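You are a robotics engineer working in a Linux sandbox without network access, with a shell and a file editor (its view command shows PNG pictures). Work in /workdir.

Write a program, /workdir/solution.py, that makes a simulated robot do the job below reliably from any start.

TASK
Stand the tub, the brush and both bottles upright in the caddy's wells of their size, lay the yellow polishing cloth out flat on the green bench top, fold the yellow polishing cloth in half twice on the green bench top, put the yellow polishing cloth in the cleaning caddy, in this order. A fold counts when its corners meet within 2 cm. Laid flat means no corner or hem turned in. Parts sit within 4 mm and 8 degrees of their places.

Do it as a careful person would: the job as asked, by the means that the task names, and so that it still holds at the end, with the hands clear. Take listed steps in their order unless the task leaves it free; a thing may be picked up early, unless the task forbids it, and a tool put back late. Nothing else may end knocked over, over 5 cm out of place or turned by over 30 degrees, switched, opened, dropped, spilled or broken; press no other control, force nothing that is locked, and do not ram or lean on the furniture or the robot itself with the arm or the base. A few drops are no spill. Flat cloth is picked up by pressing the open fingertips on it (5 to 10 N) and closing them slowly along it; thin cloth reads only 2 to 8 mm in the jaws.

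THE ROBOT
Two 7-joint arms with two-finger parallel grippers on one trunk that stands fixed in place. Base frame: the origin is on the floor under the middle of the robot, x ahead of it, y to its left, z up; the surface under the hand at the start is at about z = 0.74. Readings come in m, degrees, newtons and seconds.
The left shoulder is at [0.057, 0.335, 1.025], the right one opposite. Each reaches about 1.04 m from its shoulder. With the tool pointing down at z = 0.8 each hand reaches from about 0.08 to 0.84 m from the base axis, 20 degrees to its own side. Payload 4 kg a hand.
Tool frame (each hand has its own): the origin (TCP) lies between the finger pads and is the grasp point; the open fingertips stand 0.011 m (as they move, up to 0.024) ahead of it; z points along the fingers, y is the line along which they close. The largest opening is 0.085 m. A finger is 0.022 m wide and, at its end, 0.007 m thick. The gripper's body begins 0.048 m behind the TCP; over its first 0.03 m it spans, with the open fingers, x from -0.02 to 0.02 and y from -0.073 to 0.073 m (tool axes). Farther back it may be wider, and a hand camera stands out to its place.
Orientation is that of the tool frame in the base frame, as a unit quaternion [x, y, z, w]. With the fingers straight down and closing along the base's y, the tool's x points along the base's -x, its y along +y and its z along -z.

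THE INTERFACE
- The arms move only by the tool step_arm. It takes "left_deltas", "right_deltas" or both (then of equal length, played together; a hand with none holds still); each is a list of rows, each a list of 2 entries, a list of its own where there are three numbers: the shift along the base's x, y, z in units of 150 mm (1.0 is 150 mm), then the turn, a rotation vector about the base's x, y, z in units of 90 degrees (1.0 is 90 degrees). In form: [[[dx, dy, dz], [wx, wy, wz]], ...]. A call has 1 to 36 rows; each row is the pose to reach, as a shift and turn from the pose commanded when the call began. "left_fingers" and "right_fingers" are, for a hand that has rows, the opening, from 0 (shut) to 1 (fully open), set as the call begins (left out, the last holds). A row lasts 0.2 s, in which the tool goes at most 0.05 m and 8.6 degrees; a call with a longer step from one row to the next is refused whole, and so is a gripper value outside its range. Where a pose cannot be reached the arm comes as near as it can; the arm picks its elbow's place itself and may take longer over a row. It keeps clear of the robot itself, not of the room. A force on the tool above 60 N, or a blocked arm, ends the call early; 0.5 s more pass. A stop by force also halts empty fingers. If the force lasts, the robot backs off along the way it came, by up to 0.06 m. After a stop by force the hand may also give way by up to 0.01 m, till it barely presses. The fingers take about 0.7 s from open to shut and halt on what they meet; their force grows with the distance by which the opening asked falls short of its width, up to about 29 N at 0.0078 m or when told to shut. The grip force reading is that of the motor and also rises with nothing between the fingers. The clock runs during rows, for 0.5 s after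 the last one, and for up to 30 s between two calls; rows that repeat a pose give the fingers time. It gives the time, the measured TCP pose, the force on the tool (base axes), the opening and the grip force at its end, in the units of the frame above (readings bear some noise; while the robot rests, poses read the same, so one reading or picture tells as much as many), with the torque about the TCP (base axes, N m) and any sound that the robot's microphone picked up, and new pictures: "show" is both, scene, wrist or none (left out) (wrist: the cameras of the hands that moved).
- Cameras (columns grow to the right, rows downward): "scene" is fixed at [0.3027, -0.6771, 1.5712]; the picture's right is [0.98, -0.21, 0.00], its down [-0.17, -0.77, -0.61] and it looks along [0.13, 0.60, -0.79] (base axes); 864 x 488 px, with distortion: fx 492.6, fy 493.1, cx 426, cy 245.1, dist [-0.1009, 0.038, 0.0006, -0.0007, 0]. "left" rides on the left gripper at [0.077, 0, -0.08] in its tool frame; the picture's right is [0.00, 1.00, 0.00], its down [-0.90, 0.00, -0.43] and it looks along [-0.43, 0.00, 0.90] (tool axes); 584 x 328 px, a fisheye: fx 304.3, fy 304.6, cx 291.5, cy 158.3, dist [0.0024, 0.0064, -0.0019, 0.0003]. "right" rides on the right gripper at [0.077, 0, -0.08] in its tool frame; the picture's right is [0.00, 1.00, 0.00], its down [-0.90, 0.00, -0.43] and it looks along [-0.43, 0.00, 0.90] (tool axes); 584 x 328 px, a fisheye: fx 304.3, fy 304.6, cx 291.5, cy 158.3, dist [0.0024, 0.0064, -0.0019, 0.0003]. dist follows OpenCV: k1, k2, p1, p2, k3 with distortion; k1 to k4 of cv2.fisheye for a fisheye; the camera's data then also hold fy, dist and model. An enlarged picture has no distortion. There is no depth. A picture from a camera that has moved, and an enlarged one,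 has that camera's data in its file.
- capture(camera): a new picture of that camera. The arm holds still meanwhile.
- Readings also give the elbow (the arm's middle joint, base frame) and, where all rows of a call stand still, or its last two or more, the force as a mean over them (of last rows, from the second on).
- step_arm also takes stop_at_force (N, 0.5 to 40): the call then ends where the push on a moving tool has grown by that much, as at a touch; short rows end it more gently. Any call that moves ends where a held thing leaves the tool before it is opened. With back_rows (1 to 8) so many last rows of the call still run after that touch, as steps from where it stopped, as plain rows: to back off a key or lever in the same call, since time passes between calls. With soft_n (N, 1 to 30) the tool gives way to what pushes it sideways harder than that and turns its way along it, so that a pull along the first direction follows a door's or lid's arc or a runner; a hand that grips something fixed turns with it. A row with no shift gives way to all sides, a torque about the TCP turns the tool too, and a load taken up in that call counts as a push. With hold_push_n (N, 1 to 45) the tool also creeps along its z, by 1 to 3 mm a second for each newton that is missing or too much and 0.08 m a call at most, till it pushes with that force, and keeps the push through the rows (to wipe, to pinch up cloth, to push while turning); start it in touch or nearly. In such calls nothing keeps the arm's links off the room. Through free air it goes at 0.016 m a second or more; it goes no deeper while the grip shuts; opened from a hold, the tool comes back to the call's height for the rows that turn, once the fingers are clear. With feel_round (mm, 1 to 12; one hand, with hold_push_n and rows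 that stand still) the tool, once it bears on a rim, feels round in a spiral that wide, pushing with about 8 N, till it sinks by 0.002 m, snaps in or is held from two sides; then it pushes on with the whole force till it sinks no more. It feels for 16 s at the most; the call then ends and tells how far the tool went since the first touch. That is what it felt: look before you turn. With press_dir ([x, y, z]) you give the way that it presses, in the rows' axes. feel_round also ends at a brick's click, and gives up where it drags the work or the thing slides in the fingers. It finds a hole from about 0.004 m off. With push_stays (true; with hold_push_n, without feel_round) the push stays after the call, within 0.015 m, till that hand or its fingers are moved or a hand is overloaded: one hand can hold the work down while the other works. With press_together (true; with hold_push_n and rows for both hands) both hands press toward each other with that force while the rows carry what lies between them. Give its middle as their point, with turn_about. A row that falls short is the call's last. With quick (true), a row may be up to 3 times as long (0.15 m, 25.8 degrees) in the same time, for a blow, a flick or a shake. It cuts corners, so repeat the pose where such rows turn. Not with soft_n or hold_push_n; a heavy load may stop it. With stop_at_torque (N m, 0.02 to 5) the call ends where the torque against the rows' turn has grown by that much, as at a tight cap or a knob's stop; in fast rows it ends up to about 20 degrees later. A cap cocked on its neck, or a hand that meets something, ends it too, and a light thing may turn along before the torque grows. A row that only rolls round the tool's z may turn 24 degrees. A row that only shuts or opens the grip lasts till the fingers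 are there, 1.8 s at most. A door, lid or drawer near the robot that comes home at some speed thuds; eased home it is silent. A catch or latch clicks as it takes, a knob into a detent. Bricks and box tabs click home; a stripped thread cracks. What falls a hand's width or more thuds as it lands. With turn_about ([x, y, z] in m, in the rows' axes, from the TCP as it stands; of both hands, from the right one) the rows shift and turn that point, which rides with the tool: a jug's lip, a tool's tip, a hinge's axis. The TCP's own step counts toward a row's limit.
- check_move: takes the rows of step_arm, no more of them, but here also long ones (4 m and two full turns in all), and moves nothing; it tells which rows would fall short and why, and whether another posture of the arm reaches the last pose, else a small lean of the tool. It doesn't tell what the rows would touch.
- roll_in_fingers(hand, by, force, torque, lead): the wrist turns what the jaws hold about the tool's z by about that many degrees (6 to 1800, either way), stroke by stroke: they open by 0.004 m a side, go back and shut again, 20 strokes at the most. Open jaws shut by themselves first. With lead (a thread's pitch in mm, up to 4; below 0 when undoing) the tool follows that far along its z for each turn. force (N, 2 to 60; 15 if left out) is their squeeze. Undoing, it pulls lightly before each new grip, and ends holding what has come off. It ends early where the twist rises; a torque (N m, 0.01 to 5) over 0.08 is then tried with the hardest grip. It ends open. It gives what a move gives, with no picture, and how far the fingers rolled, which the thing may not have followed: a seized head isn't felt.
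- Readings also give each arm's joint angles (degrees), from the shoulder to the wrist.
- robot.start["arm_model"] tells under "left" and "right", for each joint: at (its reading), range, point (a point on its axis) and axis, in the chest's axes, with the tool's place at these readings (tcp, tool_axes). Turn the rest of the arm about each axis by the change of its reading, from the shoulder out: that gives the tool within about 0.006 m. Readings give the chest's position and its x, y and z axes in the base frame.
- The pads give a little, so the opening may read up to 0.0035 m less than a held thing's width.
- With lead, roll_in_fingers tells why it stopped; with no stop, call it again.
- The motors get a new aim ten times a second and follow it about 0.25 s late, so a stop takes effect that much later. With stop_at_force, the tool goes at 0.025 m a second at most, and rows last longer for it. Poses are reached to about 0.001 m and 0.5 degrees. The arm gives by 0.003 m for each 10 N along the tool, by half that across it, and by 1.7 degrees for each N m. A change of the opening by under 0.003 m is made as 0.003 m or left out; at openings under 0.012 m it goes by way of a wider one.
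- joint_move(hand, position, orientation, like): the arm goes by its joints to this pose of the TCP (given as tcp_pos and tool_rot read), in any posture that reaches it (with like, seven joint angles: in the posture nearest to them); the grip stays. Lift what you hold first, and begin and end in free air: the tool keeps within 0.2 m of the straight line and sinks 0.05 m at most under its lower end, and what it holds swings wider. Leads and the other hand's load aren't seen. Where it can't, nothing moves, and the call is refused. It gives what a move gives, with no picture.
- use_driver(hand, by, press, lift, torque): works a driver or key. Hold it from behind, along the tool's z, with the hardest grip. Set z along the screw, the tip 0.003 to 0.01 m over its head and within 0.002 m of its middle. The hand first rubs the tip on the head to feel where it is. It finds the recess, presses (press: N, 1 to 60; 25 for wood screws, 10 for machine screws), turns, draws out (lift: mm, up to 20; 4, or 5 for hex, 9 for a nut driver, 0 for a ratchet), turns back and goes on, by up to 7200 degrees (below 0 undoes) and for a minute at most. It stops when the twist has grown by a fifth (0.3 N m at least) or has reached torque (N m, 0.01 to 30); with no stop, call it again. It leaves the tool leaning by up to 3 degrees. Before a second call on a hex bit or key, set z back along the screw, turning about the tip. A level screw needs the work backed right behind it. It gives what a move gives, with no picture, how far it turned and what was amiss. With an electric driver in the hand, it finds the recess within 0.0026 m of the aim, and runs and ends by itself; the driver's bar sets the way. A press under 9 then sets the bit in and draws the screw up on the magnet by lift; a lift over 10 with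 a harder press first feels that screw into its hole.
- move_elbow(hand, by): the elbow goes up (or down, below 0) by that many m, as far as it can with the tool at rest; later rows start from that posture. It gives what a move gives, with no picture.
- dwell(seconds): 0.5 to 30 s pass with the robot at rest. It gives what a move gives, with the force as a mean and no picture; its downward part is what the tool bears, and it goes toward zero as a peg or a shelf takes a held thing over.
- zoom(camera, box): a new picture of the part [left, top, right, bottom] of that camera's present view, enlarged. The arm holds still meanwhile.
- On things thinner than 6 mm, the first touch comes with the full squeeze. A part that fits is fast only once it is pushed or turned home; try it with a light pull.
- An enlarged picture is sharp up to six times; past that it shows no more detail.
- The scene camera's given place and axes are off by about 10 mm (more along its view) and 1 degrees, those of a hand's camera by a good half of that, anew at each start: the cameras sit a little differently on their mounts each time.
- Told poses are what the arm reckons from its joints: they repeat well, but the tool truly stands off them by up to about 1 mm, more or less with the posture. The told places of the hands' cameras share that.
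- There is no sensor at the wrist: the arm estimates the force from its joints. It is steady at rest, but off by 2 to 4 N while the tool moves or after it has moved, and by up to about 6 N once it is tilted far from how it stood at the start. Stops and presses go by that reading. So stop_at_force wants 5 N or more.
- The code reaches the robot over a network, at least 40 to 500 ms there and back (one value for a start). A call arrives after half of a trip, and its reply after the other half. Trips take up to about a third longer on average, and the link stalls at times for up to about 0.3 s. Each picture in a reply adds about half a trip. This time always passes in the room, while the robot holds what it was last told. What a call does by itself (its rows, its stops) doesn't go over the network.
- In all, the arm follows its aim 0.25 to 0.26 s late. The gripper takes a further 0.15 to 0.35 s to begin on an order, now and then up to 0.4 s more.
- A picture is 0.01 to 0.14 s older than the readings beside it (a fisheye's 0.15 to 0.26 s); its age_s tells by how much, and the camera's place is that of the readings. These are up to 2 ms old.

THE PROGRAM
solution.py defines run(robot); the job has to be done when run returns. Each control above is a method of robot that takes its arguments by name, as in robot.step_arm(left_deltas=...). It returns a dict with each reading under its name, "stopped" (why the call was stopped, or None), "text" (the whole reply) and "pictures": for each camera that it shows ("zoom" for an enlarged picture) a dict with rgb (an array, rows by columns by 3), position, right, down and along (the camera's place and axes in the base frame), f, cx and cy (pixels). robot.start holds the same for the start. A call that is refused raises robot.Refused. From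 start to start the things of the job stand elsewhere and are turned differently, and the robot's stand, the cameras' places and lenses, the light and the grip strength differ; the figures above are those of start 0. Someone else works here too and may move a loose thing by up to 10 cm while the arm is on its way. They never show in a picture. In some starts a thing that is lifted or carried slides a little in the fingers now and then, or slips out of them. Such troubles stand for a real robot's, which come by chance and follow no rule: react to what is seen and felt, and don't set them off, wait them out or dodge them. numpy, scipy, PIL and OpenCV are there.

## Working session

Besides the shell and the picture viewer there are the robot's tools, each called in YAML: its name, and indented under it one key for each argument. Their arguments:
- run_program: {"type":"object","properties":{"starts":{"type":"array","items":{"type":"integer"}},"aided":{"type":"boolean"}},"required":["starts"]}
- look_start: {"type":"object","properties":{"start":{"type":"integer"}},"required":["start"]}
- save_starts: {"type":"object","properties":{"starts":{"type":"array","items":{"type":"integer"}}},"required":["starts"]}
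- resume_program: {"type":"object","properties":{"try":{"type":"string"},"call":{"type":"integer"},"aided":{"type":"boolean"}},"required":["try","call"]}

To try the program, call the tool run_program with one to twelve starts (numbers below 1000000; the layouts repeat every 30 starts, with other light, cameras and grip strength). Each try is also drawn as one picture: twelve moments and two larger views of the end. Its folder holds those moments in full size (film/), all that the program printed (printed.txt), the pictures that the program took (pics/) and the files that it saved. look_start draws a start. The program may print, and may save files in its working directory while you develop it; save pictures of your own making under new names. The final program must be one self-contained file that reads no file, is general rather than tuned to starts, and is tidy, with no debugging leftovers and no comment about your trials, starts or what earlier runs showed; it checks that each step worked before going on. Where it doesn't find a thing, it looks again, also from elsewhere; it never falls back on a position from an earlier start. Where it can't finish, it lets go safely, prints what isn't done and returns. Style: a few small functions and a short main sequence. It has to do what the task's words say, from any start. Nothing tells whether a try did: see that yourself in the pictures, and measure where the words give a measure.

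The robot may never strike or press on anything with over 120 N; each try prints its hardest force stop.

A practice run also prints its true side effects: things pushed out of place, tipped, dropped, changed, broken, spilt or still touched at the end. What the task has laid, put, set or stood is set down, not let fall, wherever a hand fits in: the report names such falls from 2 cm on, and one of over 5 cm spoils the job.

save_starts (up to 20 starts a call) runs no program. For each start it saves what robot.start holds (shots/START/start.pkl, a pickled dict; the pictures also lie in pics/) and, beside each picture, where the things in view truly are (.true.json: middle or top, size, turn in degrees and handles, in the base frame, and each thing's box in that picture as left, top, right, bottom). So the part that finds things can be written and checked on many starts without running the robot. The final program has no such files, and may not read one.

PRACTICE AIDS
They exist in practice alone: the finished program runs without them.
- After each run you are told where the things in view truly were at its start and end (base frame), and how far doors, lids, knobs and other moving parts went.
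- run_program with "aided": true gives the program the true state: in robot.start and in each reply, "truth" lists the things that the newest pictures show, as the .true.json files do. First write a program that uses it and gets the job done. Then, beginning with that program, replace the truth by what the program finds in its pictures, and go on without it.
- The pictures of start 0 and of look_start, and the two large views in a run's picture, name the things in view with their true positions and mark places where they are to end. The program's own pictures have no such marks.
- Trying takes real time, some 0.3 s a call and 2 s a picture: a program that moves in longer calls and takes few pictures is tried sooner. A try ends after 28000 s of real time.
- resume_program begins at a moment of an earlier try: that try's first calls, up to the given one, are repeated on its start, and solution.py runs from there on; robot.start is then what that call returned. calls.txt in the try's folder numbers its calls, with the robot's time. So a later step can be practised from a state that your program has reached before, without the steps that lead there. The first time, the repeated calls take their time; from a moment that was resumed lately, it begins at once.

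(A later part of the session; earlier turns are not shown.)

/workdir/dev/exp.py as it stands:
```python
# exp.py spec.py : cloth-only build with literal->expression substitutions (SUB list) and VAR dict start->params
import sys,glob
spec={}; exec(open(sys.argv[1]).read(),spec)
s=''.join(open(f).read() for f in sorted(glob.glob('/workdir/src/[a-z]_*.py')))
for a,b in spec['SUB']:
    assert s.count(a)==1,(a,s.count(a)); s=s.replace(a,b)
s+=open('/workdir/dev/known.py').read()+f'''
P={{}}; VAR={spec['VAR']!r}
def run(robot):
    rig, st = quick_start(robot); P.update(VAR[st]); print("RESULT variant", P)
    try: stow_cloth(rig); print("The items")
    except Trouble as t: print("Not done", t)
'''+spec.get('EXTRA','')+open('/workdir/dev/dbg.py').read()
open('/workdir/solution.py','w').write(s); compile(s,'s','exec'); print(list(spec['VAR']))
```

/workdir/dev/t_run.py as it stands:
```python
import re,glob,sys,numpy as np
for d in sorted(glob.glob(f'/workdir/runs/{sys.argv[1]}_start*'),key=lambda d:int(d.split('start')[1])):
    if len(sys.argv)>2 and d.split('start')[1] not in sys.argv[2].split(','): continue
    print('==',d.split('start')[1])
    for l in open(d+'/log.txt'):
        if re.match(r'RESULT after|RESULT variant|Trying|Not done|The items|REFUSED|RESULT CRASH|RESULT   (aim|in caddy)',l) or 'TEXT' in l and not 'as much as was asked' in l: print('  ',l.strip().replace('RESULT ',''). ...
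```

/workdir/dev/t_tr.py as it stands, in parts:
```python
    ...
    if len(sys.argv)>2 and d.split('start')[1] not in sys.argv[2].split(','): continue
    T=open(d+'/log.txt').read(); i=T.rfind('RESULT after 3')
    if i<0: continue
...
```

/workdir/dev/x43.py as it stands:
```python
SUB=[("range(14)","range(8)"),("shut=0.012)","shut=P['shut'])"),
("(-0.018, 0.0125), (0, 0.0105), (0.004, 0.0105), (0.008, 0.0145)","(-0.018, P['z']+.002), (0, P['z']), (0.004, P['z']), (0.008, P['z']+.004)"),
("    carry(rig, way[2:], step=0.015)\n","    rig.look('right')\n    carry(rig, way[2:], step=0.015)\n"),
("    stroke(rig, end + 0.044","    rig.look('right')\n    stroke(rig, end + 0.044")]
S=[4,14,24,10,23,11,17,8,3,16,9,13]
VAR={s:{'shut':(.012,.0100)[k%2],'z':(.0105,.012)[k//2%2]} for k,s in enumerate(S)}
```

```bash
cd /workdir; python3 dev/t_run.py 043 | grep -v "after 0\|aim\|in caddy\|The items" | cut -c1-160
```

```text
== 3
   variant {'shut': 0.012, 'z': 0.0105}
   after 1 2 [286 305 319 309] [16  7  7 11] T 0.94 top 0.762 edges [313, 314, 292, 275] diag [422, 421] z [0, 0, 12, 0]
   after 2 3 [313 312 312 313] [5 5 6 3] T 0.98 top 0.75 edges [311, 314, 308, 311] diag [442, 437] z [0, 0, 0, 0]
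   after 3 6 [157 313 154 320] [2 1 5 5] T 0.51 top 0.755 edges [5, 316, 5, 317] diag [320, 313] z [2, 0, 0, 2]
   after 4 10 [159 155 157 159] [3 3 3 2] T 0.26 top 0.76 edges [4, 13, 2, 16] diag [15, 15] z [1, 14, 16, 0]
   TEXT ['stopped in row 12 (right hand): the held thing left the tool; the commanded pose is now the measured one']
   Trying again: stopped in row 12 (right hand): the held thing left the tool; the commanded pose is now the measured one
   after 5 13 [136  96 168 106] [ 7 11 16 10] T 0.17 top 0.866 edges [16, 29, 25, 55] diag [47, 43] z [0, 1, 0, 0]
   after 1 19 [345 263 167 216] [18 17 23 24] T 0.57 top 0.778 edges [280, 307, 253, 46] diag [282, 208] z [0, 12, 3, 1]
   Not done the cloth's steps kept failing
== 4
   variant {'shut': 0.012, 'z': 0.0105}
   after 1 3 [295 294 312 311] [ 6  3  8 16] T 0.94 top 0.772 edges [311, 312, 292, 277] diag [431, 409] z [2, 0, 31, 0]
   after 2 4 [316 314 307 306] [2 9 7 6] T 0.97 top 0.752 edges [299, 313, 308, 311] diag [439, 430] z [2, 0, 10, 0]
   after 3 7 [311 155 319 156] [1 7 5 1] T 0.51 top 0.756 edges [7, 316, 5, 314] diag [321, 310] z [14, 0, 0, 11]
   after 4 11 [157 158 162 157] [3 3 5 1] T 0.27 top 0.762 edges [7, 14, 5, 20] diag [16, 19] z [5, 17, 18, 2]
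   after 5 16 [158 146 166 148] [3 4 5 3] T 0.24 top 0.777 edges [15, 9, 10, 12] diag [14, 18] z [19, 25, 18, 7]
== 8
   variant {'shut': 0.01, 'z': 0.012}
   after 1 3 [277 291 314 300] [11  6  8 11] T 0.9 top 0.767 edges [310, 312, 287, 259] diag [414, 411] z [4, 0, 12, 0]
   after 2 4 [309 305 311 305] [8 5 5 3] T 0.98 top 0.753 edges [309, 312, 306, 305] diag [438, 432] z [8, 0, 0, 0]
   after 3 7 [154 311 153 315] [2 2 8 7] T 0.51 top 0.756 edges [8, 316, 7, 314] diag [322, 309] z [2, 0, 0, 0]
   after 4 11 [156 154 156 159] [3 2 4 3] T 0.27 top 0.761 edges [7, 17, 7, 15] diag [15, 19] z [4, 20, 16, 1]
   after 5 16 [162 155 162 159] [3 3 7 1] T 0.25 top 0.775 edges [13, 7, 14, 19] diag [15, 19] z [17, 24, 17, 5]
== 9
   variant {'shut': 0.012, 'z': 0.012}
   after 1 2 [289 304 318 307] [ 5  6  8 15] T 0.94 top 0.761 edges [310, 313, 307, 280] diag [439, 416] z [0, 0, 9, 0]
   after 2 3 [314 308 311 314] [2 5 8 6] T 0.99 top 0.752 edges [309, 313, 306, 311] diag [442, 433] z [0, 0, 10, 0]
   after 3 6 [156 311 154 321] [2 1 6 6] T 0.51 top 0.756 edges [6, 316, 4, 316] diag [320, 312] z [2, 0, 0, 2]
   after 4 10 [156 155 158 158] [1 1 4 3] T 0.26 top 0.762 edges [6, 17, 4, 17] diag [17, 19] z [2, 18, 17, 0]
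   after 5 15 [160 149 163 152] [2 5 6 1] T 0.25 top 0.774 edges [6, 12, 10, 13] diag [13, 14] z [16, 26, 20, 12]
== 10
   variant {'shut': 0.01, 'z': 0.012}
   after 1 3 [268 265 309 300] [ 6 10  9 12] T 0.82 top 0.774 edges [302, 310, 230, 272] diag [381, 403] z [0, 0, 19, 0]
   after 2 4 [311 311 309 308] [5 5 4 3] T 1.0 top 0.751 edges [309, 313, 307, 313] diag [444, 434] z [0, 0, 0, 0]
   after 3 7 [156 311 153 319] [2 1 6 7] T 0.52 top 0.756 edges [8, 317, 6, 316] diag [322, 311] z [0, 0, 0, 0]
   after 4 11 [158 155 156 157] [1 2 3 2] T 0.27 top 0.759 edges [7, 16, 6, 15] diag [16, 18] z [3, 18, 15, 1]
   after 5 16 [163 149 166 159] [2 1 7 4] T 0.25 top 0.775 edges [5, 5, 11, 15] diag [13, 10] z [20, 25, 19, 16]
== 11
   variant {'shut': 0.01, 'z': 0.0105}
   after 1 2 [286 288 315 315] [ 8  5  9 11] T 0.93 top 0.759 edges [314, 314, 287, 279] diag [428, 415] z [0, 0, 14, 0]
   after 2 3 [311 307 311 309] [2 4 5 4] T 0.98 top 0.752 edges [308, 308, 306, 311] diag [440, 431] z [0, 0, 9, 0]
   after 3 6 [156 311 155 318] [1 1 4 5] T 0.51 top 0.754 edges [4, 312, 6, 318] diag [318, 311] z [5, 2, 0, 4]
   after 4 10 [157 153 158 159] [ 2  3  2 10] T 0.27 top 0.759 edges [2, 16, 6, 19] diag [20, 15] z [2, 9, 13, 1]
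   after 5 15 [166 153 161 138] [4 3 2 4] T 0.23 top 0.782 edges [15, 13, 20, 24] diag [11, 11] z [34, 41, 27, 38]
== 13
   variant {'shut': 0.01, 'z': 0.012}
   after 1 2 [278 291 316 307] [12  7 12 10] T 0.91 top 0.768 edges [308, 314, 301, 274] diag [433, 412] z [0, 0, 10, 0]
   after 2 3 [314 311 311 311] [2 6 7 4] T 1.0 top 0.752 edges [310, 313, 307, 314] diag [442, 436] z [0, 0, 9, 0]
   after 3 6 [156 313 154 318] [2 2 5 6] T 0.52 top 0.756 edges [5, 317, 4, 317] diag [321, 313] z [1, 0, 0, 1]
   after 4 10 [161 156 156 159] [5 3 2 3] T 0.27 top 0.759 edges [5, 14, 5, 16] diag [15, 16] z [3, 16, 17, 1]
   after 5 15 [165 159 161 152] [3 3 3 6] T 0.25 top 0.778 edges [5, 12, 13, 17] diag [15, 14] z [13, 24, 18, 10]
== 14
   variant {'shut': 0.01, 'z': 0.0105}
   Trying again: a pinch took no cloth
   after 1 4 [ 52 199 230 157] [19 35 17 18] T 0.25 top 0.799 edges [122, 94, 188, 147] diag [159, 211] z [0, 0, 0, 0]
   after 1 5 [283 296 318 311] [10  6  7  8] T 0.92 top 0.766 edges [314, 316, 270, 284] diag [417, 419] z [0, 0, 11, 0]
   after 2 6 [313 311 311 311] [4 7 6 3] T 0.98 top 0.752 edges [309, 314, 305, 310] diag [442, 433] z [0, 0, 6, 0]
   after 3 9 [310 154 322 156] [1 7 6 2] T 0.51 top 0.756 edges [8, 317, 6, 316] diag [322, 311] z [2, 0, 0, 2]
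   after 4 13 [159 164 158 166] [5 2 4 0] T 0.28 top 0.762 edges [6, 21, 14, 18] diag [14, 27] z [1, 9, 14, 0]
   after 5 18 [163 153 164 155] [2 3 5 2] T 0.24 top 0.777 edges [6, 19, 13, 16] diag [12, 23] z [7, 24, 19, 5]
== 16
   variant {'shut': 0.01, 'z': 0.0105}
   after 1 3 [288 311 314 307] [ 3  7  6 11] T 0.95 top 0.755 edges [312, 314, 306, 284] diag [438, 421] z [0, 0, 0, 0]
   after 2 4 [311 310 311 312] [5 6 4 4] T 0.99 top 0.752 edges [311, 312, 305, 311] diag [442, 433] z [0, 0, 0, 0]
   after 3 7 [155 312 154 319] [1 2 7 6] T 0.52 top 0.755 edges [6, 316, 5, 316] diag [321, 311] z [1, 0, 0, 1]
   after 4 11 [158 153 156 158] [3 3 3 2] T 0.26 top 0.758 edges [7, 7, 4, 13] diag [10, 12] z [3, 10, 13, 1]
   after 5 16 [159 150 163 155] [1 4 6 2] T 0.25 top 0.772 edges [4, 8, 3, 12] diag [10, 10] z [9, 17, 19, 7]
== 17
   variant {'shut': 0.012, 'z': 0.012}
   after 1 2 [262 281 310 310] [14 11  9 14] T 0.86 top 0.774 edges [307, 309, 220, 267] diag [370, 403] z [0, 0, 13, 0]
   after 2 3 [313 309 307 308] [5 4 3 7] T 0.98 top 0.751 edges [310, 311, 308, 312] diag [444, 432] z [0, 0, 0, 0]
   after 3 6 [309 153 319 155] [1 7 5 2] T 0.51 top 0.756 edges [8, 317, 5, 314] diag [321, 310] z [2, 0, 0, 1]
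   after 4 10 [158 153 156 158] [4 2 4 3] T 0.27 top 0.759 edges [7, 15, 4, 15] diag [15, 17] z [1, 16, 15, 0]
   after 5 15 [168 156 162 177] [ 3  4  6 28] T 0.26 top 0.786 edges [16, 39, 50, 62] diag [72, 39] z [11, 17, 33, 24]
   TEXT ['left hand out of reach, approached as far as the arm can: row 17 (row 17: joint 6 at its end (1 is at the shoulder); short by 0.02 m and 0.0 degrees)'
   Trying again: a pose was out of reach
   after 1 20 [250 142 304 162] [11 32 10 12] T 0.41 top 0.783 edges [293, 53, 246, 125] diag [288, 269] z [0, 5, 1, 0]
   Not done the cloth's steps kept failing
== 23
   variant {'shut': 0.012, 'z': 0.0105}
   after 1 2 [286 285 315 314] [16  5  9 19] T 0.91 top 0.765 edges [305, 314, 233, 263] diag [379, 405] z [0, 0, 2, 0]
   after 2 3 [315 312 311 311] [4 5 5 7] T 0.98 top 0.751 edges [308, 313, 306, 309] diag [442, 432] z [0, 0, 8, 0]
   after 3 6 [157 313 154 320] [2 1 6 6] T 0.51 top 0.756 edges [7, 317, 4, 315] diag [320, 312] z [1, 0, 0, 1]
   after 4 10 [165 157 157 159] [10  3  3  3] T 0.27 top 0.759 edges [7, 11, 8, 17] diag [13, 15] z [1, 8, 14, 0]
   after 5 15 [168 155 159 157] [5 5 5 5] T 0.25 top 0.771 edges [8, 9, 9, 17] diag [14, 14] z [5, 11, 19, 4]
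== 24
   variant {'shut': 0.012, 'z': 0.012}
   after 1 3 [277 312 321 295] [ 3  8 10 13] T 0.92 top 0.766 edges [314, 311, 228, 286] diag [380, 419] z [3, 0, 9, 0]
   after 2 4 [314 310 310 312] [4 5 7 4] T 0.98 top 0.753 edges [308, 312, 304, 311] diag [440, 432] z [2, 0, 6, 0]
   after 3 7 [309 155 321 156] [1 8 5 2] T 0.52 top 0.755 edges [5, 314, 7, 316] diag [319, 311] z [4, 1, 3, 3]
   after 4 11 [158 156 157 158] [1 2 3 4] T 0.27 top 0.761 edges [7, 18, 2, 18] diag [20, 17] z [4, 20, 20, 3]
   after 5 16 [166 138 164 143] [10  3  4  3] T 0.23 top 0.777 edges [44, 10, 9, 43] diag [14, 36] z [17, 23, 21, 36]
```

```bash
cd /workdir && python3 dev/t_st.py 043 | cut -c1-170
```

```text
== 3 {'shut': 0.012, 'z': 0.0105}
   search       x [ 0 -2  2  2] y [-1  3  0 -2] dz [ 2  1 17 15] z [ 2  1 17 15] max 16 
   search       x [-74 -90 -59 -52] y [137 138  92 117] dz [-19 -19 -19 -18] z [1 1 1 2] max 55 ('g40.4/0', 'g40.4/0')
   search       x [-206  -83  -49  -84] y [ 92  41 -20  40] dz [-17 -15 -19 -11] z [3 5 1 9] max 192 ('g40.4/0', 'g40.4/0')
   search       x [  -1 -138  -96 -290] y [261  16  -5 158] dz [-189 -188 -186 -177] z [ 1  2  4 13] max 307 ('g40.4/0', 'g40.0/0')
== 4 {'shut': 0.012, 'z': 0.0105}
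   search       x [-3 -8  5  4] y [-3  1  4 -1] dz [ 6  3 19 18] z [ 6  3 19 18] max 20 
   stow         x [ 9 -1 24 22] y [ -8   5 -23 -13] dz [-96 -93 -69 -86] z [64 67 91 74] max 45 ('g11.9/4', 'g8.0/2')
   stow         x [90 80 76 82] y [-19 -21 -27 -24] dz [ 7 -4  6 14] z [21 10 20 28] max 18 ('g11.9/4', 'g8.4/3')
   search       x [140 131 127 134] y [-19 -21 -26 -24] dz [-170 -182 -171 -164] z [20  8 19 26] max 18 ('g39.9/0', 'g40.3/0')
== 8 {'shut': 0.01, 'z': 0.012}
   search       x [ 4 -1 -3 -2] y [-3  2  3 -3] dz [ 5  2 17 21] z [ 5  2 17 21] max 19 
   stow         x [21 13 39 37] y [ -9   2 -14 -10] dz [-95 -93 -67 -87] z [63 65 91 71] max 40 ('g12.4/11', 'g8.0/2')
   stow         x [98 95 81 94] y [-17 -12 -20 -17] dz [  0 -12   1   8] z [18  6 19 26] max 20 ('g12.4/11', 'g8.0/2')
   search       x [147 145 132 144] y [-16 -11 -20 -16] dz [-171 -183 -171 -164] z [18  6 18 25] max 19 ('g40.4/0', 'g40.0/0')
== 9 {'shut': 0.012, 'z': 0.012}
   search       x [-2 -3  2  3] y [-5  1  4  0] dz [ 3  1 18 19] z [ 3  1 18 19] max 19 
   stow         x [ 4  4 19 25] y [-14  -8 -14 -10] dz [-97 -94 -77 -91] z [63 66 83 69] max 24 ('g13.3/6', 'g11.8/0')
   stow         x [91 90 78 86] y [-19 -15 -19 -14] dz [ 4  1  7 14] z [18 15 21 28] max 14 ('g13.3/6', 'g11.8/0')
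   search       x [144 142 131 139] y [-20 -16 -19 -15] dz [-173 -177 -169 -163] z [17 13 21 27] max 14 ('g40.0/0', 'g40.0/0')
== 10 {'shut': 0.01, 'z': 0.012}
   search       x [ 4  2 -5 -2] y [-4  3  3 -2] dz [ 4  2 16 19] z [ 4  2 16 19] max 18 
   stow         x [11 11 31 32] y [ -5   0 -13  -7] dz [-100  -99  -73  -92] z [59 60 86 67] max 35 ('g10.8/2', 'g11.6/6')
   stow         x [95 95 82 92] y [-11  -6 -17 -12] dz [ 3 -1  3  9] z [21 17 21 27] max 17 ('g10.8/1', 'g11.6/6')
== 11 {'shut': 0.01, 'z': 0.0105}
   search       x [-7 -6  8  4] y [-5 -3  3  5] dz [ 3  2 14 10] z [ 3  2 14 10] max 20 
   stow         x [11 13 26 26] y [ 7 27 -3 14] dz [-111 -131  -86 -110] z [42 22 67 43] max 55 ('g11.5/6', 'g12.4/7')
   stow         x [96 93 90 87] y [ 3 18 -4 10] dz [15 19  8 22] z [35 39 28 42] max 24 ('g11.5/7', 'g12.0/7')
== 13 {'shut': 0.01, 'z': 0.012}
   search       x [ 3  1 -2 -2] y [-2  4  2 -4] dz [ 4  2 18 17] z [ 4  2 18 17] max 16 
   stow         x [-9 -8 11 10] y [-12  -7 -23 -16] dz [-98 -95 -76 -95] z [62 65 84 65] max 31 ('g12.9/7', 'g9.5/0')
   stow         x [94 92 78 88] y [-25 -22 -29 -22] dz [-1 -3  5 10] z [14 12 20 25] max 17 ('g12.3/7', 'g9.5/1')
   search       x [143 142 129 139] y [-25 -21 -29 -22] dz [-175 -178 -170 -164] z [14 11 19 25] max 17 ('g40.3/0', 'g39.5/0')
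== 14 {'shut': 0.01, 'z': 0.0105}
   search       x [-5 -8  0 12] y [ 2  8 -1 -8] dz [ 2  1 15 10] z [ 2  1 15 10] max 27 
   stow         x [-4 -9 29 14] y [ -9  -4 -16 -13] dz [-83 -81 -72 -97] z [76 78 87 62] max 40 ('g13.3/7', 'g10.9/2')
   stow         x [79 79 76 90] y [-24 -19 -27 -25] dz [-6 -7  8 11] z [ 8  7 22 25] max 21 ('g13.3/7', 'g10.9/2')
   search       x [130 129 128 140] y [-24 -18 -27 -25] dz [-181 -183 -169 -164] z [ 8  6 20 25] max 23 ('g39.9/0', 'g39.6/0')
== 16 {'shut': 0.01, 'z': 0.0105}
   search       x [ 1 -1  0 -2] y [-1  6 -1 -3] dz [ 4  2 14 11] z [ 4  2 14 11] max 13 
   stow         x [ 8  7 25 24] y [-12 -10 -14 -15] dz [-85 -83 -76 -78] z [75 77 84 82] max 19 ('g12.2/5', 'g10.3/2')
   stow         x [80 78 77 78] y [-23 -20 -22 -23] dz [-3 -5  7  5] z [10  8 20 18] max 12 ('g11.8/5', 'g10.3/2')
   search       x [132 130 128 129] y [-25 -22 -23 -25] dz [-181 -183 -171 -173] z [10  8 20 18] max 12 ('g39.5/0', 'g40.3/0')
== 17 {'shut': 0.012, 'z': 0.012}
   search       x [ 3  0 -1  0] y [-3  4  1 -3] dz [ 2  1 16 17] z [ 2  1 16 17] max 17 
   stow         x [ 4  4 33 27] y [59 49 -6 36] dz [-157 -146  -94 -139] z [ 1 12 64 19] max 95 ('g11.2/1', 'g11.5/0')
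   stow         x [117 110 109 140] y [ 56  50 -13  25] dz [-7  6 15 -3] z [11 24 33 15] max 72 ('g11.2/1', 'g11.5/0')
   search       x [172 164 157 191] y [ 50  44 -17  16] dz [-176 -163 -154 -170] z [12 25 34 18] max 72 ('g40.0/0', 'g40.3/0')
   search       x [-50 111 182 -34] y [384 340 331 404] dz [-279 -279 -279 -279] z [1 1 1 1] max 237 ('g40.3/0', 'g39.5/0')
   search       x [-120 -182  -57  -82] y [286  -1   4 249] dz [-188 -188 -187 -183] z [1 1 2 6] max 293 ('g40.3/0', 'g40.0/0')
== 23 {'shut': 0.012, 'z': 0.0105}
   search       x [ 2 -1  1 -4] y [ 1  8 -3 -5] dz [ 2  1 15  9] z [ 2  1 15  9] max 17 
   stow         x [  2 -11  19  15] y [-12  -5 -22 -23] dz [-79 -73 -72 -69] z [78 84 85 88] max 34 ('g10.1/1', 'g10.5/1')
   stow         x [86 83 84 81] y [-37 -31 -39 -42] dz [-14 -15   0  -8] z [ 6  5 20 12] max 17 ('g10.1/0', 'g10.5/1')
   search       x [139 135 136 133] y [-35 -28 -36 -40] dz [-180 -181 -166 -174] z [ 6  5 20 12] max 17 ('g39.9/0', 'g40.3/0')
== 24 {'shut': 0.012, 'z': 0.012}
   search       x [ 0  2 -2  0] y [-7  0  5  3] dz [ 5  4 21 21] z [ 5  4 21 21] max 20 
   stow         x [ 2  8 27 28] y [ -5  35 -10  -1] dz [-101 -133  -73  -86] z [59 27 87 74] max 77 ('g10.8/2', 'g15.6/12')
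   stow         x [92 77 79 83] y [-12  26 -17  -9] dz [ 9 26  8 13] z [23 40 22 27] max 46 ('g10.8/2', 'g15.6/12')
   search       x [142 128 128 134] y [-10  28 -13  -6] dz [-172 -153 -168 -166] z [18 37 22 24] max 44 ('g39.6/0', 'g40.4/0')
```

```bash
cd /workdir; python3 dev/t_tr.py 043 -v -4 | sed -e 's/\[[-0-9.]*,[-0-9.]*,[-0-9.]*\]//g' | cut -c1-130 | awk '/==/{n=0} {n++; if(n!=3&&n!=4&&n!=7&&n!=10&&n!=11&&$1!="stroke") print}'; grep -n "tilt(" dev/e2[5-7].py | cut -c1-220
```

```text
dev/e25.py:42:def tilt(grips, lean): return {h: leaned(q, lean) for h, q in grips.items()}
dev/e25.py:46:    pinch(rig, tilt(edge_grips(S, Cn, a, .016, .017), roll * a), .04, 8, .005, 1e-6)
dev/e25.py:59:    pinch(rig, tilt(edge_grips(C[1], C[2], a, centre, .018), roll * a), OPEN, 10, .009, 1e-6)
dev/e26.py:34:def tilt(grips, lean): return {h: leaned(q, lean) for h, q in grips.items()}
dev/e26.py:38:    pinch(rig, tilt(edge_grips(S, Cn, a, .016, .017), roll * a), .04, 8, .005, 1e-6)
dev/e26.py:60:    pinch3(rig, tilt(edge_grips(C[0], C[3], -a, centre, .018), -roll * a), G, 10, .009, -slope * a)
dev/e26.py:74:    with suppress(Trouble): pinch(rig, tilt(edge_grips(C[1], C[2], a, centre, .018), roll * a), OPEN, 10, .009, 1e-6)
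dev/e27.py:34:def tilt(grips, lean): return {h: leaned(q, lean) for h, q in grips.items()}
dev/e27.py:38:    pinch(rig, tilt(edge_grips(S, Cn, a, .016, .017), roll * a), .04, 8, .005, 1e-6)
```

```bash
cd /workdir && sed -i "s/i=T.rfind('RESULT after 3')/i=T.find('RESULT after 3')/" dev/t_tr.py; grep -n "RESULT after 3" runs/043_start11/log.txt | head -3; python3 dev/t_tr.py 043 11 -v -4 | head; tail -8 dev/e25.py | cut -c1-300; tail -9 dev/e26.py | cut -c1-300
```

```text
64:RESULT after 3 6 [156 311 155 318] [1 1 4 5] TRUE open 0.51 top 0.754 edges [4, 312, 6, 318] diag [318, 311] z [5, 2, 0, 4]
== 11
   search      a [   0    0 -318 -312] v [-2  2  0  0] z [6 5 1 3] max 318
         pinch [-302 -301] [133  10] [2 2] [0.3,0.4,-1.1] [-1.2,0.5,-2.5] g40.4/0 g40.4/0
         pinch [-301 -300] [132  11] [0 0] [0.8,2.3,8.7] [-1.7,-1.9,9.2] g41.3/1 g41.5/2
         pinch [-299 -299] [130  13] [1 2] [3.0,-1.6,9.6] [-0.9,1.1,7.8] g4.3/23 g3.2/22
         pinch [-303 -301] [131  12] [ 8 10] [-1.3,-3.7,-1.0] [0.6,3.0,-0.8] g4.0/23 g3.2/23
         carry [-98 -97] [133  13] [53 54] [-1.3,-3.5,-1.5] [-0.4,3.5,0.9] g4.0/23 g3.2/23
   far_corner  a [-22 -22 -98 -98] v [-11  -8   4  12] z [ 7  6 55 80] max 108
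         carry [-59 -58] [122   2] [20 19] [-2.2,-2.4,0.2] [0.4,5.2,-1.3] g4.0/23 g3.2/23
         fold_again [-59 -57] [123   1] [20 18] [-1.2,0.0,0.1] [-1.6,0.5,-1.8] g60.4/0 g60.0/0
def run(robot):
    rig, st = begin(robot); k = [4, 5, 6, 7, 8, 9, 11, 12, 13, 15, 17, 23].index(st)
    lean = (0, 25, 15)[k % 3]; f = (.005, 1.5 * (k % 2)); t = ((.035, 0, 0), (.035, 1.7, 0), (.038, 0, 0), (.035, 0, 0))[k % 4]
    print("RESULT variant", lean, f, t)
    outline = to_strip(robot, rig, lean)
    flip(rig, outline, *f)
    outline = see(rig, "fold2", .36, .008); m(rig, "f2 done", False)
    stow3(rig, outline, *t)
def run(robot):
    rig, st = begin(robot); k = [4, 5, 6, 7, 8, 9, 11, 12, 13, 15, 17, 23].index(st)
    h = ((.085, .035, 3, 0), (.06, .024, 4, 0), (.07, .029, 6, 0), (.085, .05, 0, .022), (.06, .037, 0, .022), (.07, .038, 2, .022))[k % 6]
    print("RESULT variant", h)
    outline = to_strip(robot, rig, 15)
    flip(rig, outline, .005, 1.5)
    outline = see(rig, "fold2", .36, .008); m(rig, "f2 done", False)
    outline = hem_transfer(rig, outline, *h)
    if lies_as(outline, SIDE / 2, SIDE / 2, .02): stow3(rig, outline, .035, 0, 0)
```

```bash
cd /workdir && python3 dev/t_tr.py 043 4,14,24,10,23,11,17,8,3,16,9,13 -v -4 | sed -e 's/\[[-0-9.]*,[-0-9.]*,[-0-9.]*\]//g' | cut -c1-130 | awk '/==/{n=0} {n++; if(n!=3&&n!=4&&n!=5&&n!=7&&n!=10&&n!=11&&$1!="stroke") print}'; for d in runs/038_start*; do echo -n "$d "; grep -h "RESULT variant" $d/log.txt | tr '\n' ' '; grep -h "tpinched\|RESULT stow" $d/log.txt | sed 's/.*TRUE//' | tr '\n' ' ' | cut -c1-230; echo; done
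```

```text
== 3
   search      a [   1   -1 -319 -315] v [-2  2  1 -1] z [3 3 1 1] max 320
         pinch [-302 -301] [134  14] [ 9 11]   g5.3/26 g4.8/26
   far_corner  a [-15 -18 -98 -98] v [-5 -2  3  2] z [ 4  3 52 58] max 99
         carry [-56 -54] [128   8] [20 19]   g5.3/27 g4.8/27
   fold_again  a [-15 -18 -25 -19] v [-5 -2 -2 -4] z [ 3  2 23 20] max 22
   search      a [-15 -18 -13 -13] v [-5 -2 -3 -5] z [ 2  1 17 15] max 16
== 4
   search      a [   3   -3 -318 -313] v [-2  2  1 -1] z [15 12  1  1] max 321
         pinch [-297 -297] [130  10] [ 8 11]   g5.9/22 g7.7/24
   far_corner  a [-14 -20 -96 -97] v [-9 -5  1 -1] z [15 12 53 59] max 93
         carry [-52 -47] [131   8] [18 19]   g5.9/22 g7.7/23
   fold_again  a [-13 -18 -28 -14] v [-8 -7  1 -4] z [ 8  5 28 24] max 26
   search      a [-12 -18  -7  -6] v [-9 -7  0 -5] z [ 6  3 19 18] max 20
== 8
   search      a [   4   -4 -319 -313] v [-2  2  2 -2] z [3 1 1 1] max 322
         pinch [-299 -297] [130  11] [ 8 10]   g4.8/39 g8.0/29
   far_corner  a [-12 -18 -97 -97] v [-7 -4  6 -1] z [ 5  3 52 59] max 100
         carry [-57 -52] [125   5] [20 20]   g4.4/39 g8.0/30
   fold_again  a [-10 -17 -33 -25] v [-7 -4 -2 -7] z [ 5  3 25 26] max 31
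   search      a [-10 -17 -19 -16] v [-7 -4 -4 -9] z [ 5  2 17 21] max 19
== 9
   search      a [   2   -2 -319 -315] v [-2  2  1 -1] z [3 3 1 1] max 320
         pinch [-300 -298] [132  12] [10 10]   g5.2/34 g4.8/12
   far_corner  a [-14 -18 -95 -96] v [1 5 4 0] z [ 4  3 53 58] max 97
         carry [-54 -52] [138  17] [20 19]   g5.2/35 g4.1/35
   fold_again  a [-13 -17 -27 -17] v [1 6 9 6] z [ 3  1 23 22] max 25
   search      a [-14 -17 -13 -11] v [ 0  6 10  7] z [ 3  1 18 19] max 19
== 10
   search      a [   3   -3 -319 -315] v [-3  3  2 -2] z [1 1 1 1] max 322
         pinch [-298 -296] [135  15] [10 10]   g7.2/23 g4.0/22
   far_corner  a [-13 -17 -93 -93] v [-10  -5   7  -1] z [ 1  1 53 57] max 98
         carry [-54 -52] [125   5] [20 19]   g7.2/23 g4.0/23
   fold_again  a [ -6 -11 -20 -19] v [-11  -6  -8 -12] z [ 4  2 19 22] max 22
   search      a [ -6 -11 -17 -13] v [-11  -6  -8 -12] z [ 4  2 16 19] max 18
== 11
   search      a [   0    0 -318 -312] v [-2  2  0  0] z [6 5 1 3] max 318
         pinch [-303 -301] [131  12] [ 8 10]   g4.0/23 g3.2/23
   far_corner  a [-22 -22 -98 -98] v [-11  -8   4  12] z [ 7  6 55 80] max 108
         carry [-59 -58] [122   2] [20 19]   g4.0/23 g3.2/23
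   fold_again  a [-16 -17 -29 -10] v [-12  -8   3   3] z [ 4  3 25 13] max 28
   search      a [-16 -16  -5 -10] v [-12  -9   1   2] z [ 3  2 14 10] max 20
== 13
   search      a [   2   -2 -320 -316] v [-2  2  1 -1] z [2 2 1 1] max 321
         pinch [-302 -301] [134  14] [ 8 11]   g4.9/23 g5.3/15
   far_corner  a [-14 -17 -98 -98] v [1 4 4 1] z [ 3  3 52 57] max 99
         carry [-56 -55] [133  13] [20 19]   g4.9/23 g5.3/14
   fold_again  a [-14 -17 -36 -22] v [ 0  4  0 -3] z [ 5  3 23 20] max 28
   search      a [-14 -17 -19 -18] v [ 0  4  1 -4] z [ 4  2 18 17] max 16
== 14
   search      a [   3   -3 -319 -314] v [-3  3  2 -2] z [3 3 1 1] max 322
         pinch [-301 -299] [131  11] [ 9 11]   g5.3/20 g12.1/19
   far_corner  a [ -10  -15 -143 -101] v [ 5 10 87  1] z [ 3  3  8 66] max 156
         carry [-55 -49] [141  19] [19 19]   g5.3/20 g12.1/19
   fold_again  a [  -8  -14 -109   -8] v [ 2  7 44  7] z [ 3  2  6 18] max 109
   search      a [-2 -7  4 18] v [ 2  7  1 -1] z [ 2  1 15 10] max 27
== 16
   search      a [   2   -2 -319 -314] v [-2  2  2 -2] z [2 2 1 1] max 321
         pinch [-299 -298] [132  12] [ 8 11]   g6.8/23 g4.6/7
   far_corner  a [-14 -19 -95 -94] v [-12  -7   5   0] z [ 2  2 52 59] max 99
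         carry [-57 -54] [123   4] [20 20]   g6.8/23 g4.6/7
   fold_again  a [ -9 -14 -34 -21] v [-12  -7  -8 -14] z [ 7  4 22 22] max 29
   search      a [ -9 -13 -10 -11] v [-13  -7 -13 -16] z [ 4  2 14 11] max 13
== 17
   search      a [   4   -4 -318 -314] v [-2  2  2 -2] z [3 2 1 1] max 321
         pinch [-298 -297] [133  13] [ 9 11]   g5.6/12 g3.9/24
   far_corner  a [-11 -16 -94 -93] v [-3  1  4  0] z [ 4  3 51 58] max 98
         carry [-53 -52] [130  11] [20 20]   g4.5/40 g3.6/40
   fold_again  a [ -9 -14 -23 -18] v [-4  2  0 -5] z [ 3  1 21 19] max 23
   search      a [ -9 -14 -14 -12] v [-4  2 -1 -5] z [ 2  1 16 17] max 17
== 23
   search      a [   3   -3 -318 -315] v [-3  3  2 -2] z [2 2 1 1] max 320
         pinch [-301 -300] [136  15] [ 8 10]   g10.5/43 g3.2/43
   far_corner  a [-16 -21 -96 -97] v [-13  -7   3  -2] z [ 2  3 51 60] max 99
         carry [-57 -56] [121   1] [20 19]   g10.5/42 g3.2/42
   fold_again  a [-11 -16 -23 -24] v [-13  -7 -13 -19] z [ 2  1 22 19] max 23
   search      a [-11 -16 -10 -14] v [-13  -7 -17 -21] z [ 2  1 15  9] max 17
== 24
   search      a [   1   -1 -318 -313] v [-2  2  2 -2] z [5 4 4 2] max 319
         pinch [-300 -299] [129   8] [ 8 12]   g6.8/10 g4.8/22
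   far_corner  a [-20 -20 -96 -96] v [-12  -7   4   7] z [ 4  5 53 59] max 95
         carry [-64 -57] [125   1] [19 19]   g6.4/9 g4.4/23
   fold_again  a [-16 -16 -39 -28] v [-14  -7  -3  -3] z [ 6  5 24 23] max 31
   search      a [-15 -16 -21 -18] v [-16  -8  -5  -6] z [ 5  4 21 21] max 20
runs/038_start11 RESULT variant 0 (0.005, 0.0) (0.038, 0, 0) PHASE f2 tpinched 16 [[0.552, -0.21, 0.745], [0.551, -0.208, 0.757], [0.536, -0.205, 0.754], [0.557, -0.209, 0.741]] [0.01, 0.0067] [20.6, 18.8] [[0.5279, -0.0477, 0.7455], [0.4864, -0.1624, 0.7496]]  open 0.22 top 0.777 edges [79

runs/038_start12 RESULT variant 25 (0.005, 1.5) (0.035, 0, 0) PHASE f2 tpinched 17 [[0.569, -0.217, 0.743], [0.568, -0.215, 0.753], [0.556, -0.213, 0.755], [0.565, -0.213, 0.741]] [0.0085, 0.0115] [28.3, 27.3] [[0.5228, -0.0639, 0.747], [0.4833, -0.178, 0.7513]]  open 0.24 top 0.774 edges [9

runs/038_start13 RESULT variant 15 (0.005, 0.0) (0.035, 0, 0) PHASE f2 tpinched 16 [[0.549, -0.279, 0.742], [0.542, -0.283, 0.752], [0.544, -0.281, 0.753], [0.548, -0.272, 0.741]] [0.0105, 0.0066] [18.8, 12.1] [[0.5297, -0.1113, 0.7476], [0.4879, -0.2246, 0.7499]]  open 0.24 top 0.775 edges 

runs/038_start15 RESULT variant 0 (0.005, 1.5) (0.035, 1.7, 0) PHASE f2 tpinched 17 [[0.561, -0.325, 0.742], [0.555, -0.327, 0.754], [0.545, -0.323, 0.753], [0.56, -0.317, 0.741]] [0.0111, 0.0081] [21.1, 22.8] [[0.5237, -0.1606, 0.7455], [0.4834, -0.2717, 0.7498]]  open 0.26 top 0.771 edges [

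runs/038_start17 RESULT variant 25 (0.005, 0.0) (0.038, 0, 0) PHASE f2 tpinched 16 [[0.583, -0.198, 0.743], [0.584, -0.197, 0.756], [0.571, -0.199, 0.751], [0.58, -0.193, 0.741]] [0.0067, 0.0109] [33.2, 38.1] [[0.5361, -0.0468, 0.7481], [0.4984, -0.1621, 0.7518]]  open 0.25 top 0.771 edges [

runs/038_start23 RESULT variant 15 (0.005, 1.5) (0.035, 0, 0) PHASE f2 tpinched 16 [[0.556, -0.148, 0.743], [0.557, -0.15, 0.751], [0.555, -0.149, 0.752], [0.552, -0.144, 0.741]] [0.0123, 0.0084] [42.6, 43.6] [[0.5311, 0.008, 0.7488], [0.4884, -0.1033, 0.7504]]  open 0.23 top 0.773 edges [33

runs/038_start4 RESULT variant 0 (0.005, 0.0) (0.035, 0, 0) PHASE f2 tpinched 18 [[0.56, -0.362, 0.741], [0.522, -0.208, 0.779], [0.551, -0.359, 0.753], [0.554, -0.36, 0.744]] [0.008, 0.0066] [21.9, 15.4] [[0.5433, -0.2034, 0.7486], [0.4928, -0.3093, 0.7532]]  open 0.21 top 0.78 edges [10,

runs/038_start5 RESULT variant 25 (0.005, 1.5) (0.035, 1.7, 0) 
runs/038_start6 RESULT variant 15 (0.005, 0.0) (0.038, 0, 0) PHASE f2 tpinched 16 [[0.575, -0.247, 0.742], [0.571, -0.243, 0.757], [0.518, -0.176, 0.772], [0.576, -0.243, 0.741]] [0.008, 0.0115] [19.6, 17.3] [[0.5594, -0.0856, 0.7445], [0.5002, -0.1916, 0.7513]]  open 0.24 top 0.786 edges [

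runs/038_start7 RESULT variant 0 (0.005, 1.5) (0.035, 0, 0) PHASE f2 tpinched 17 [[0.562, -0.265, 0.742], [0.588, -0.288, 0.744], [0.574, -0.282, 0.749], [0.56, -0.259, 0.741]] [0.0108, 0.0072] [27.9, 29.4] [[0.5445, -0.1097, 0.7463], [0.4978, -0.2224, 0.7514]]  open 0.27 top 0.773 edges [

runs/038_start8 RESULT variant 25 (0.005, 0.0) (0.035, 0, 0) PHASE f2 tpinched 17 [[0.611, -0.273, 0.742], [0.607, -0.275, 0.757], [0.598, -0.273, 0.754], [0.61, -0.269, 0.741]] [0.012, 0.0068] [34.7, 7.4] [[0.5688, -0.117, 0.7468], [0.5307, -0.2296, 0.7514]]  open 0.24 top 0.772 edges [25,

runs/038_start9 RESULT variant 15 (0.005, 1.5) (0.035, 1.7, 0) PHASE f2 tpinched 16 [[0.565, -0.284, 0.742], [0.56, -0.28, 0.757], [0.549, -0.277, 0.752], [0.56, -0.277, 0.741]] [0.0081, 0.0085] [21.0, 28.5] [[0.5238, -0.1247, 0.7482], [0.4829, -0.2368, 0.7497]]  open 0.24 top 0.773 edges [22
```

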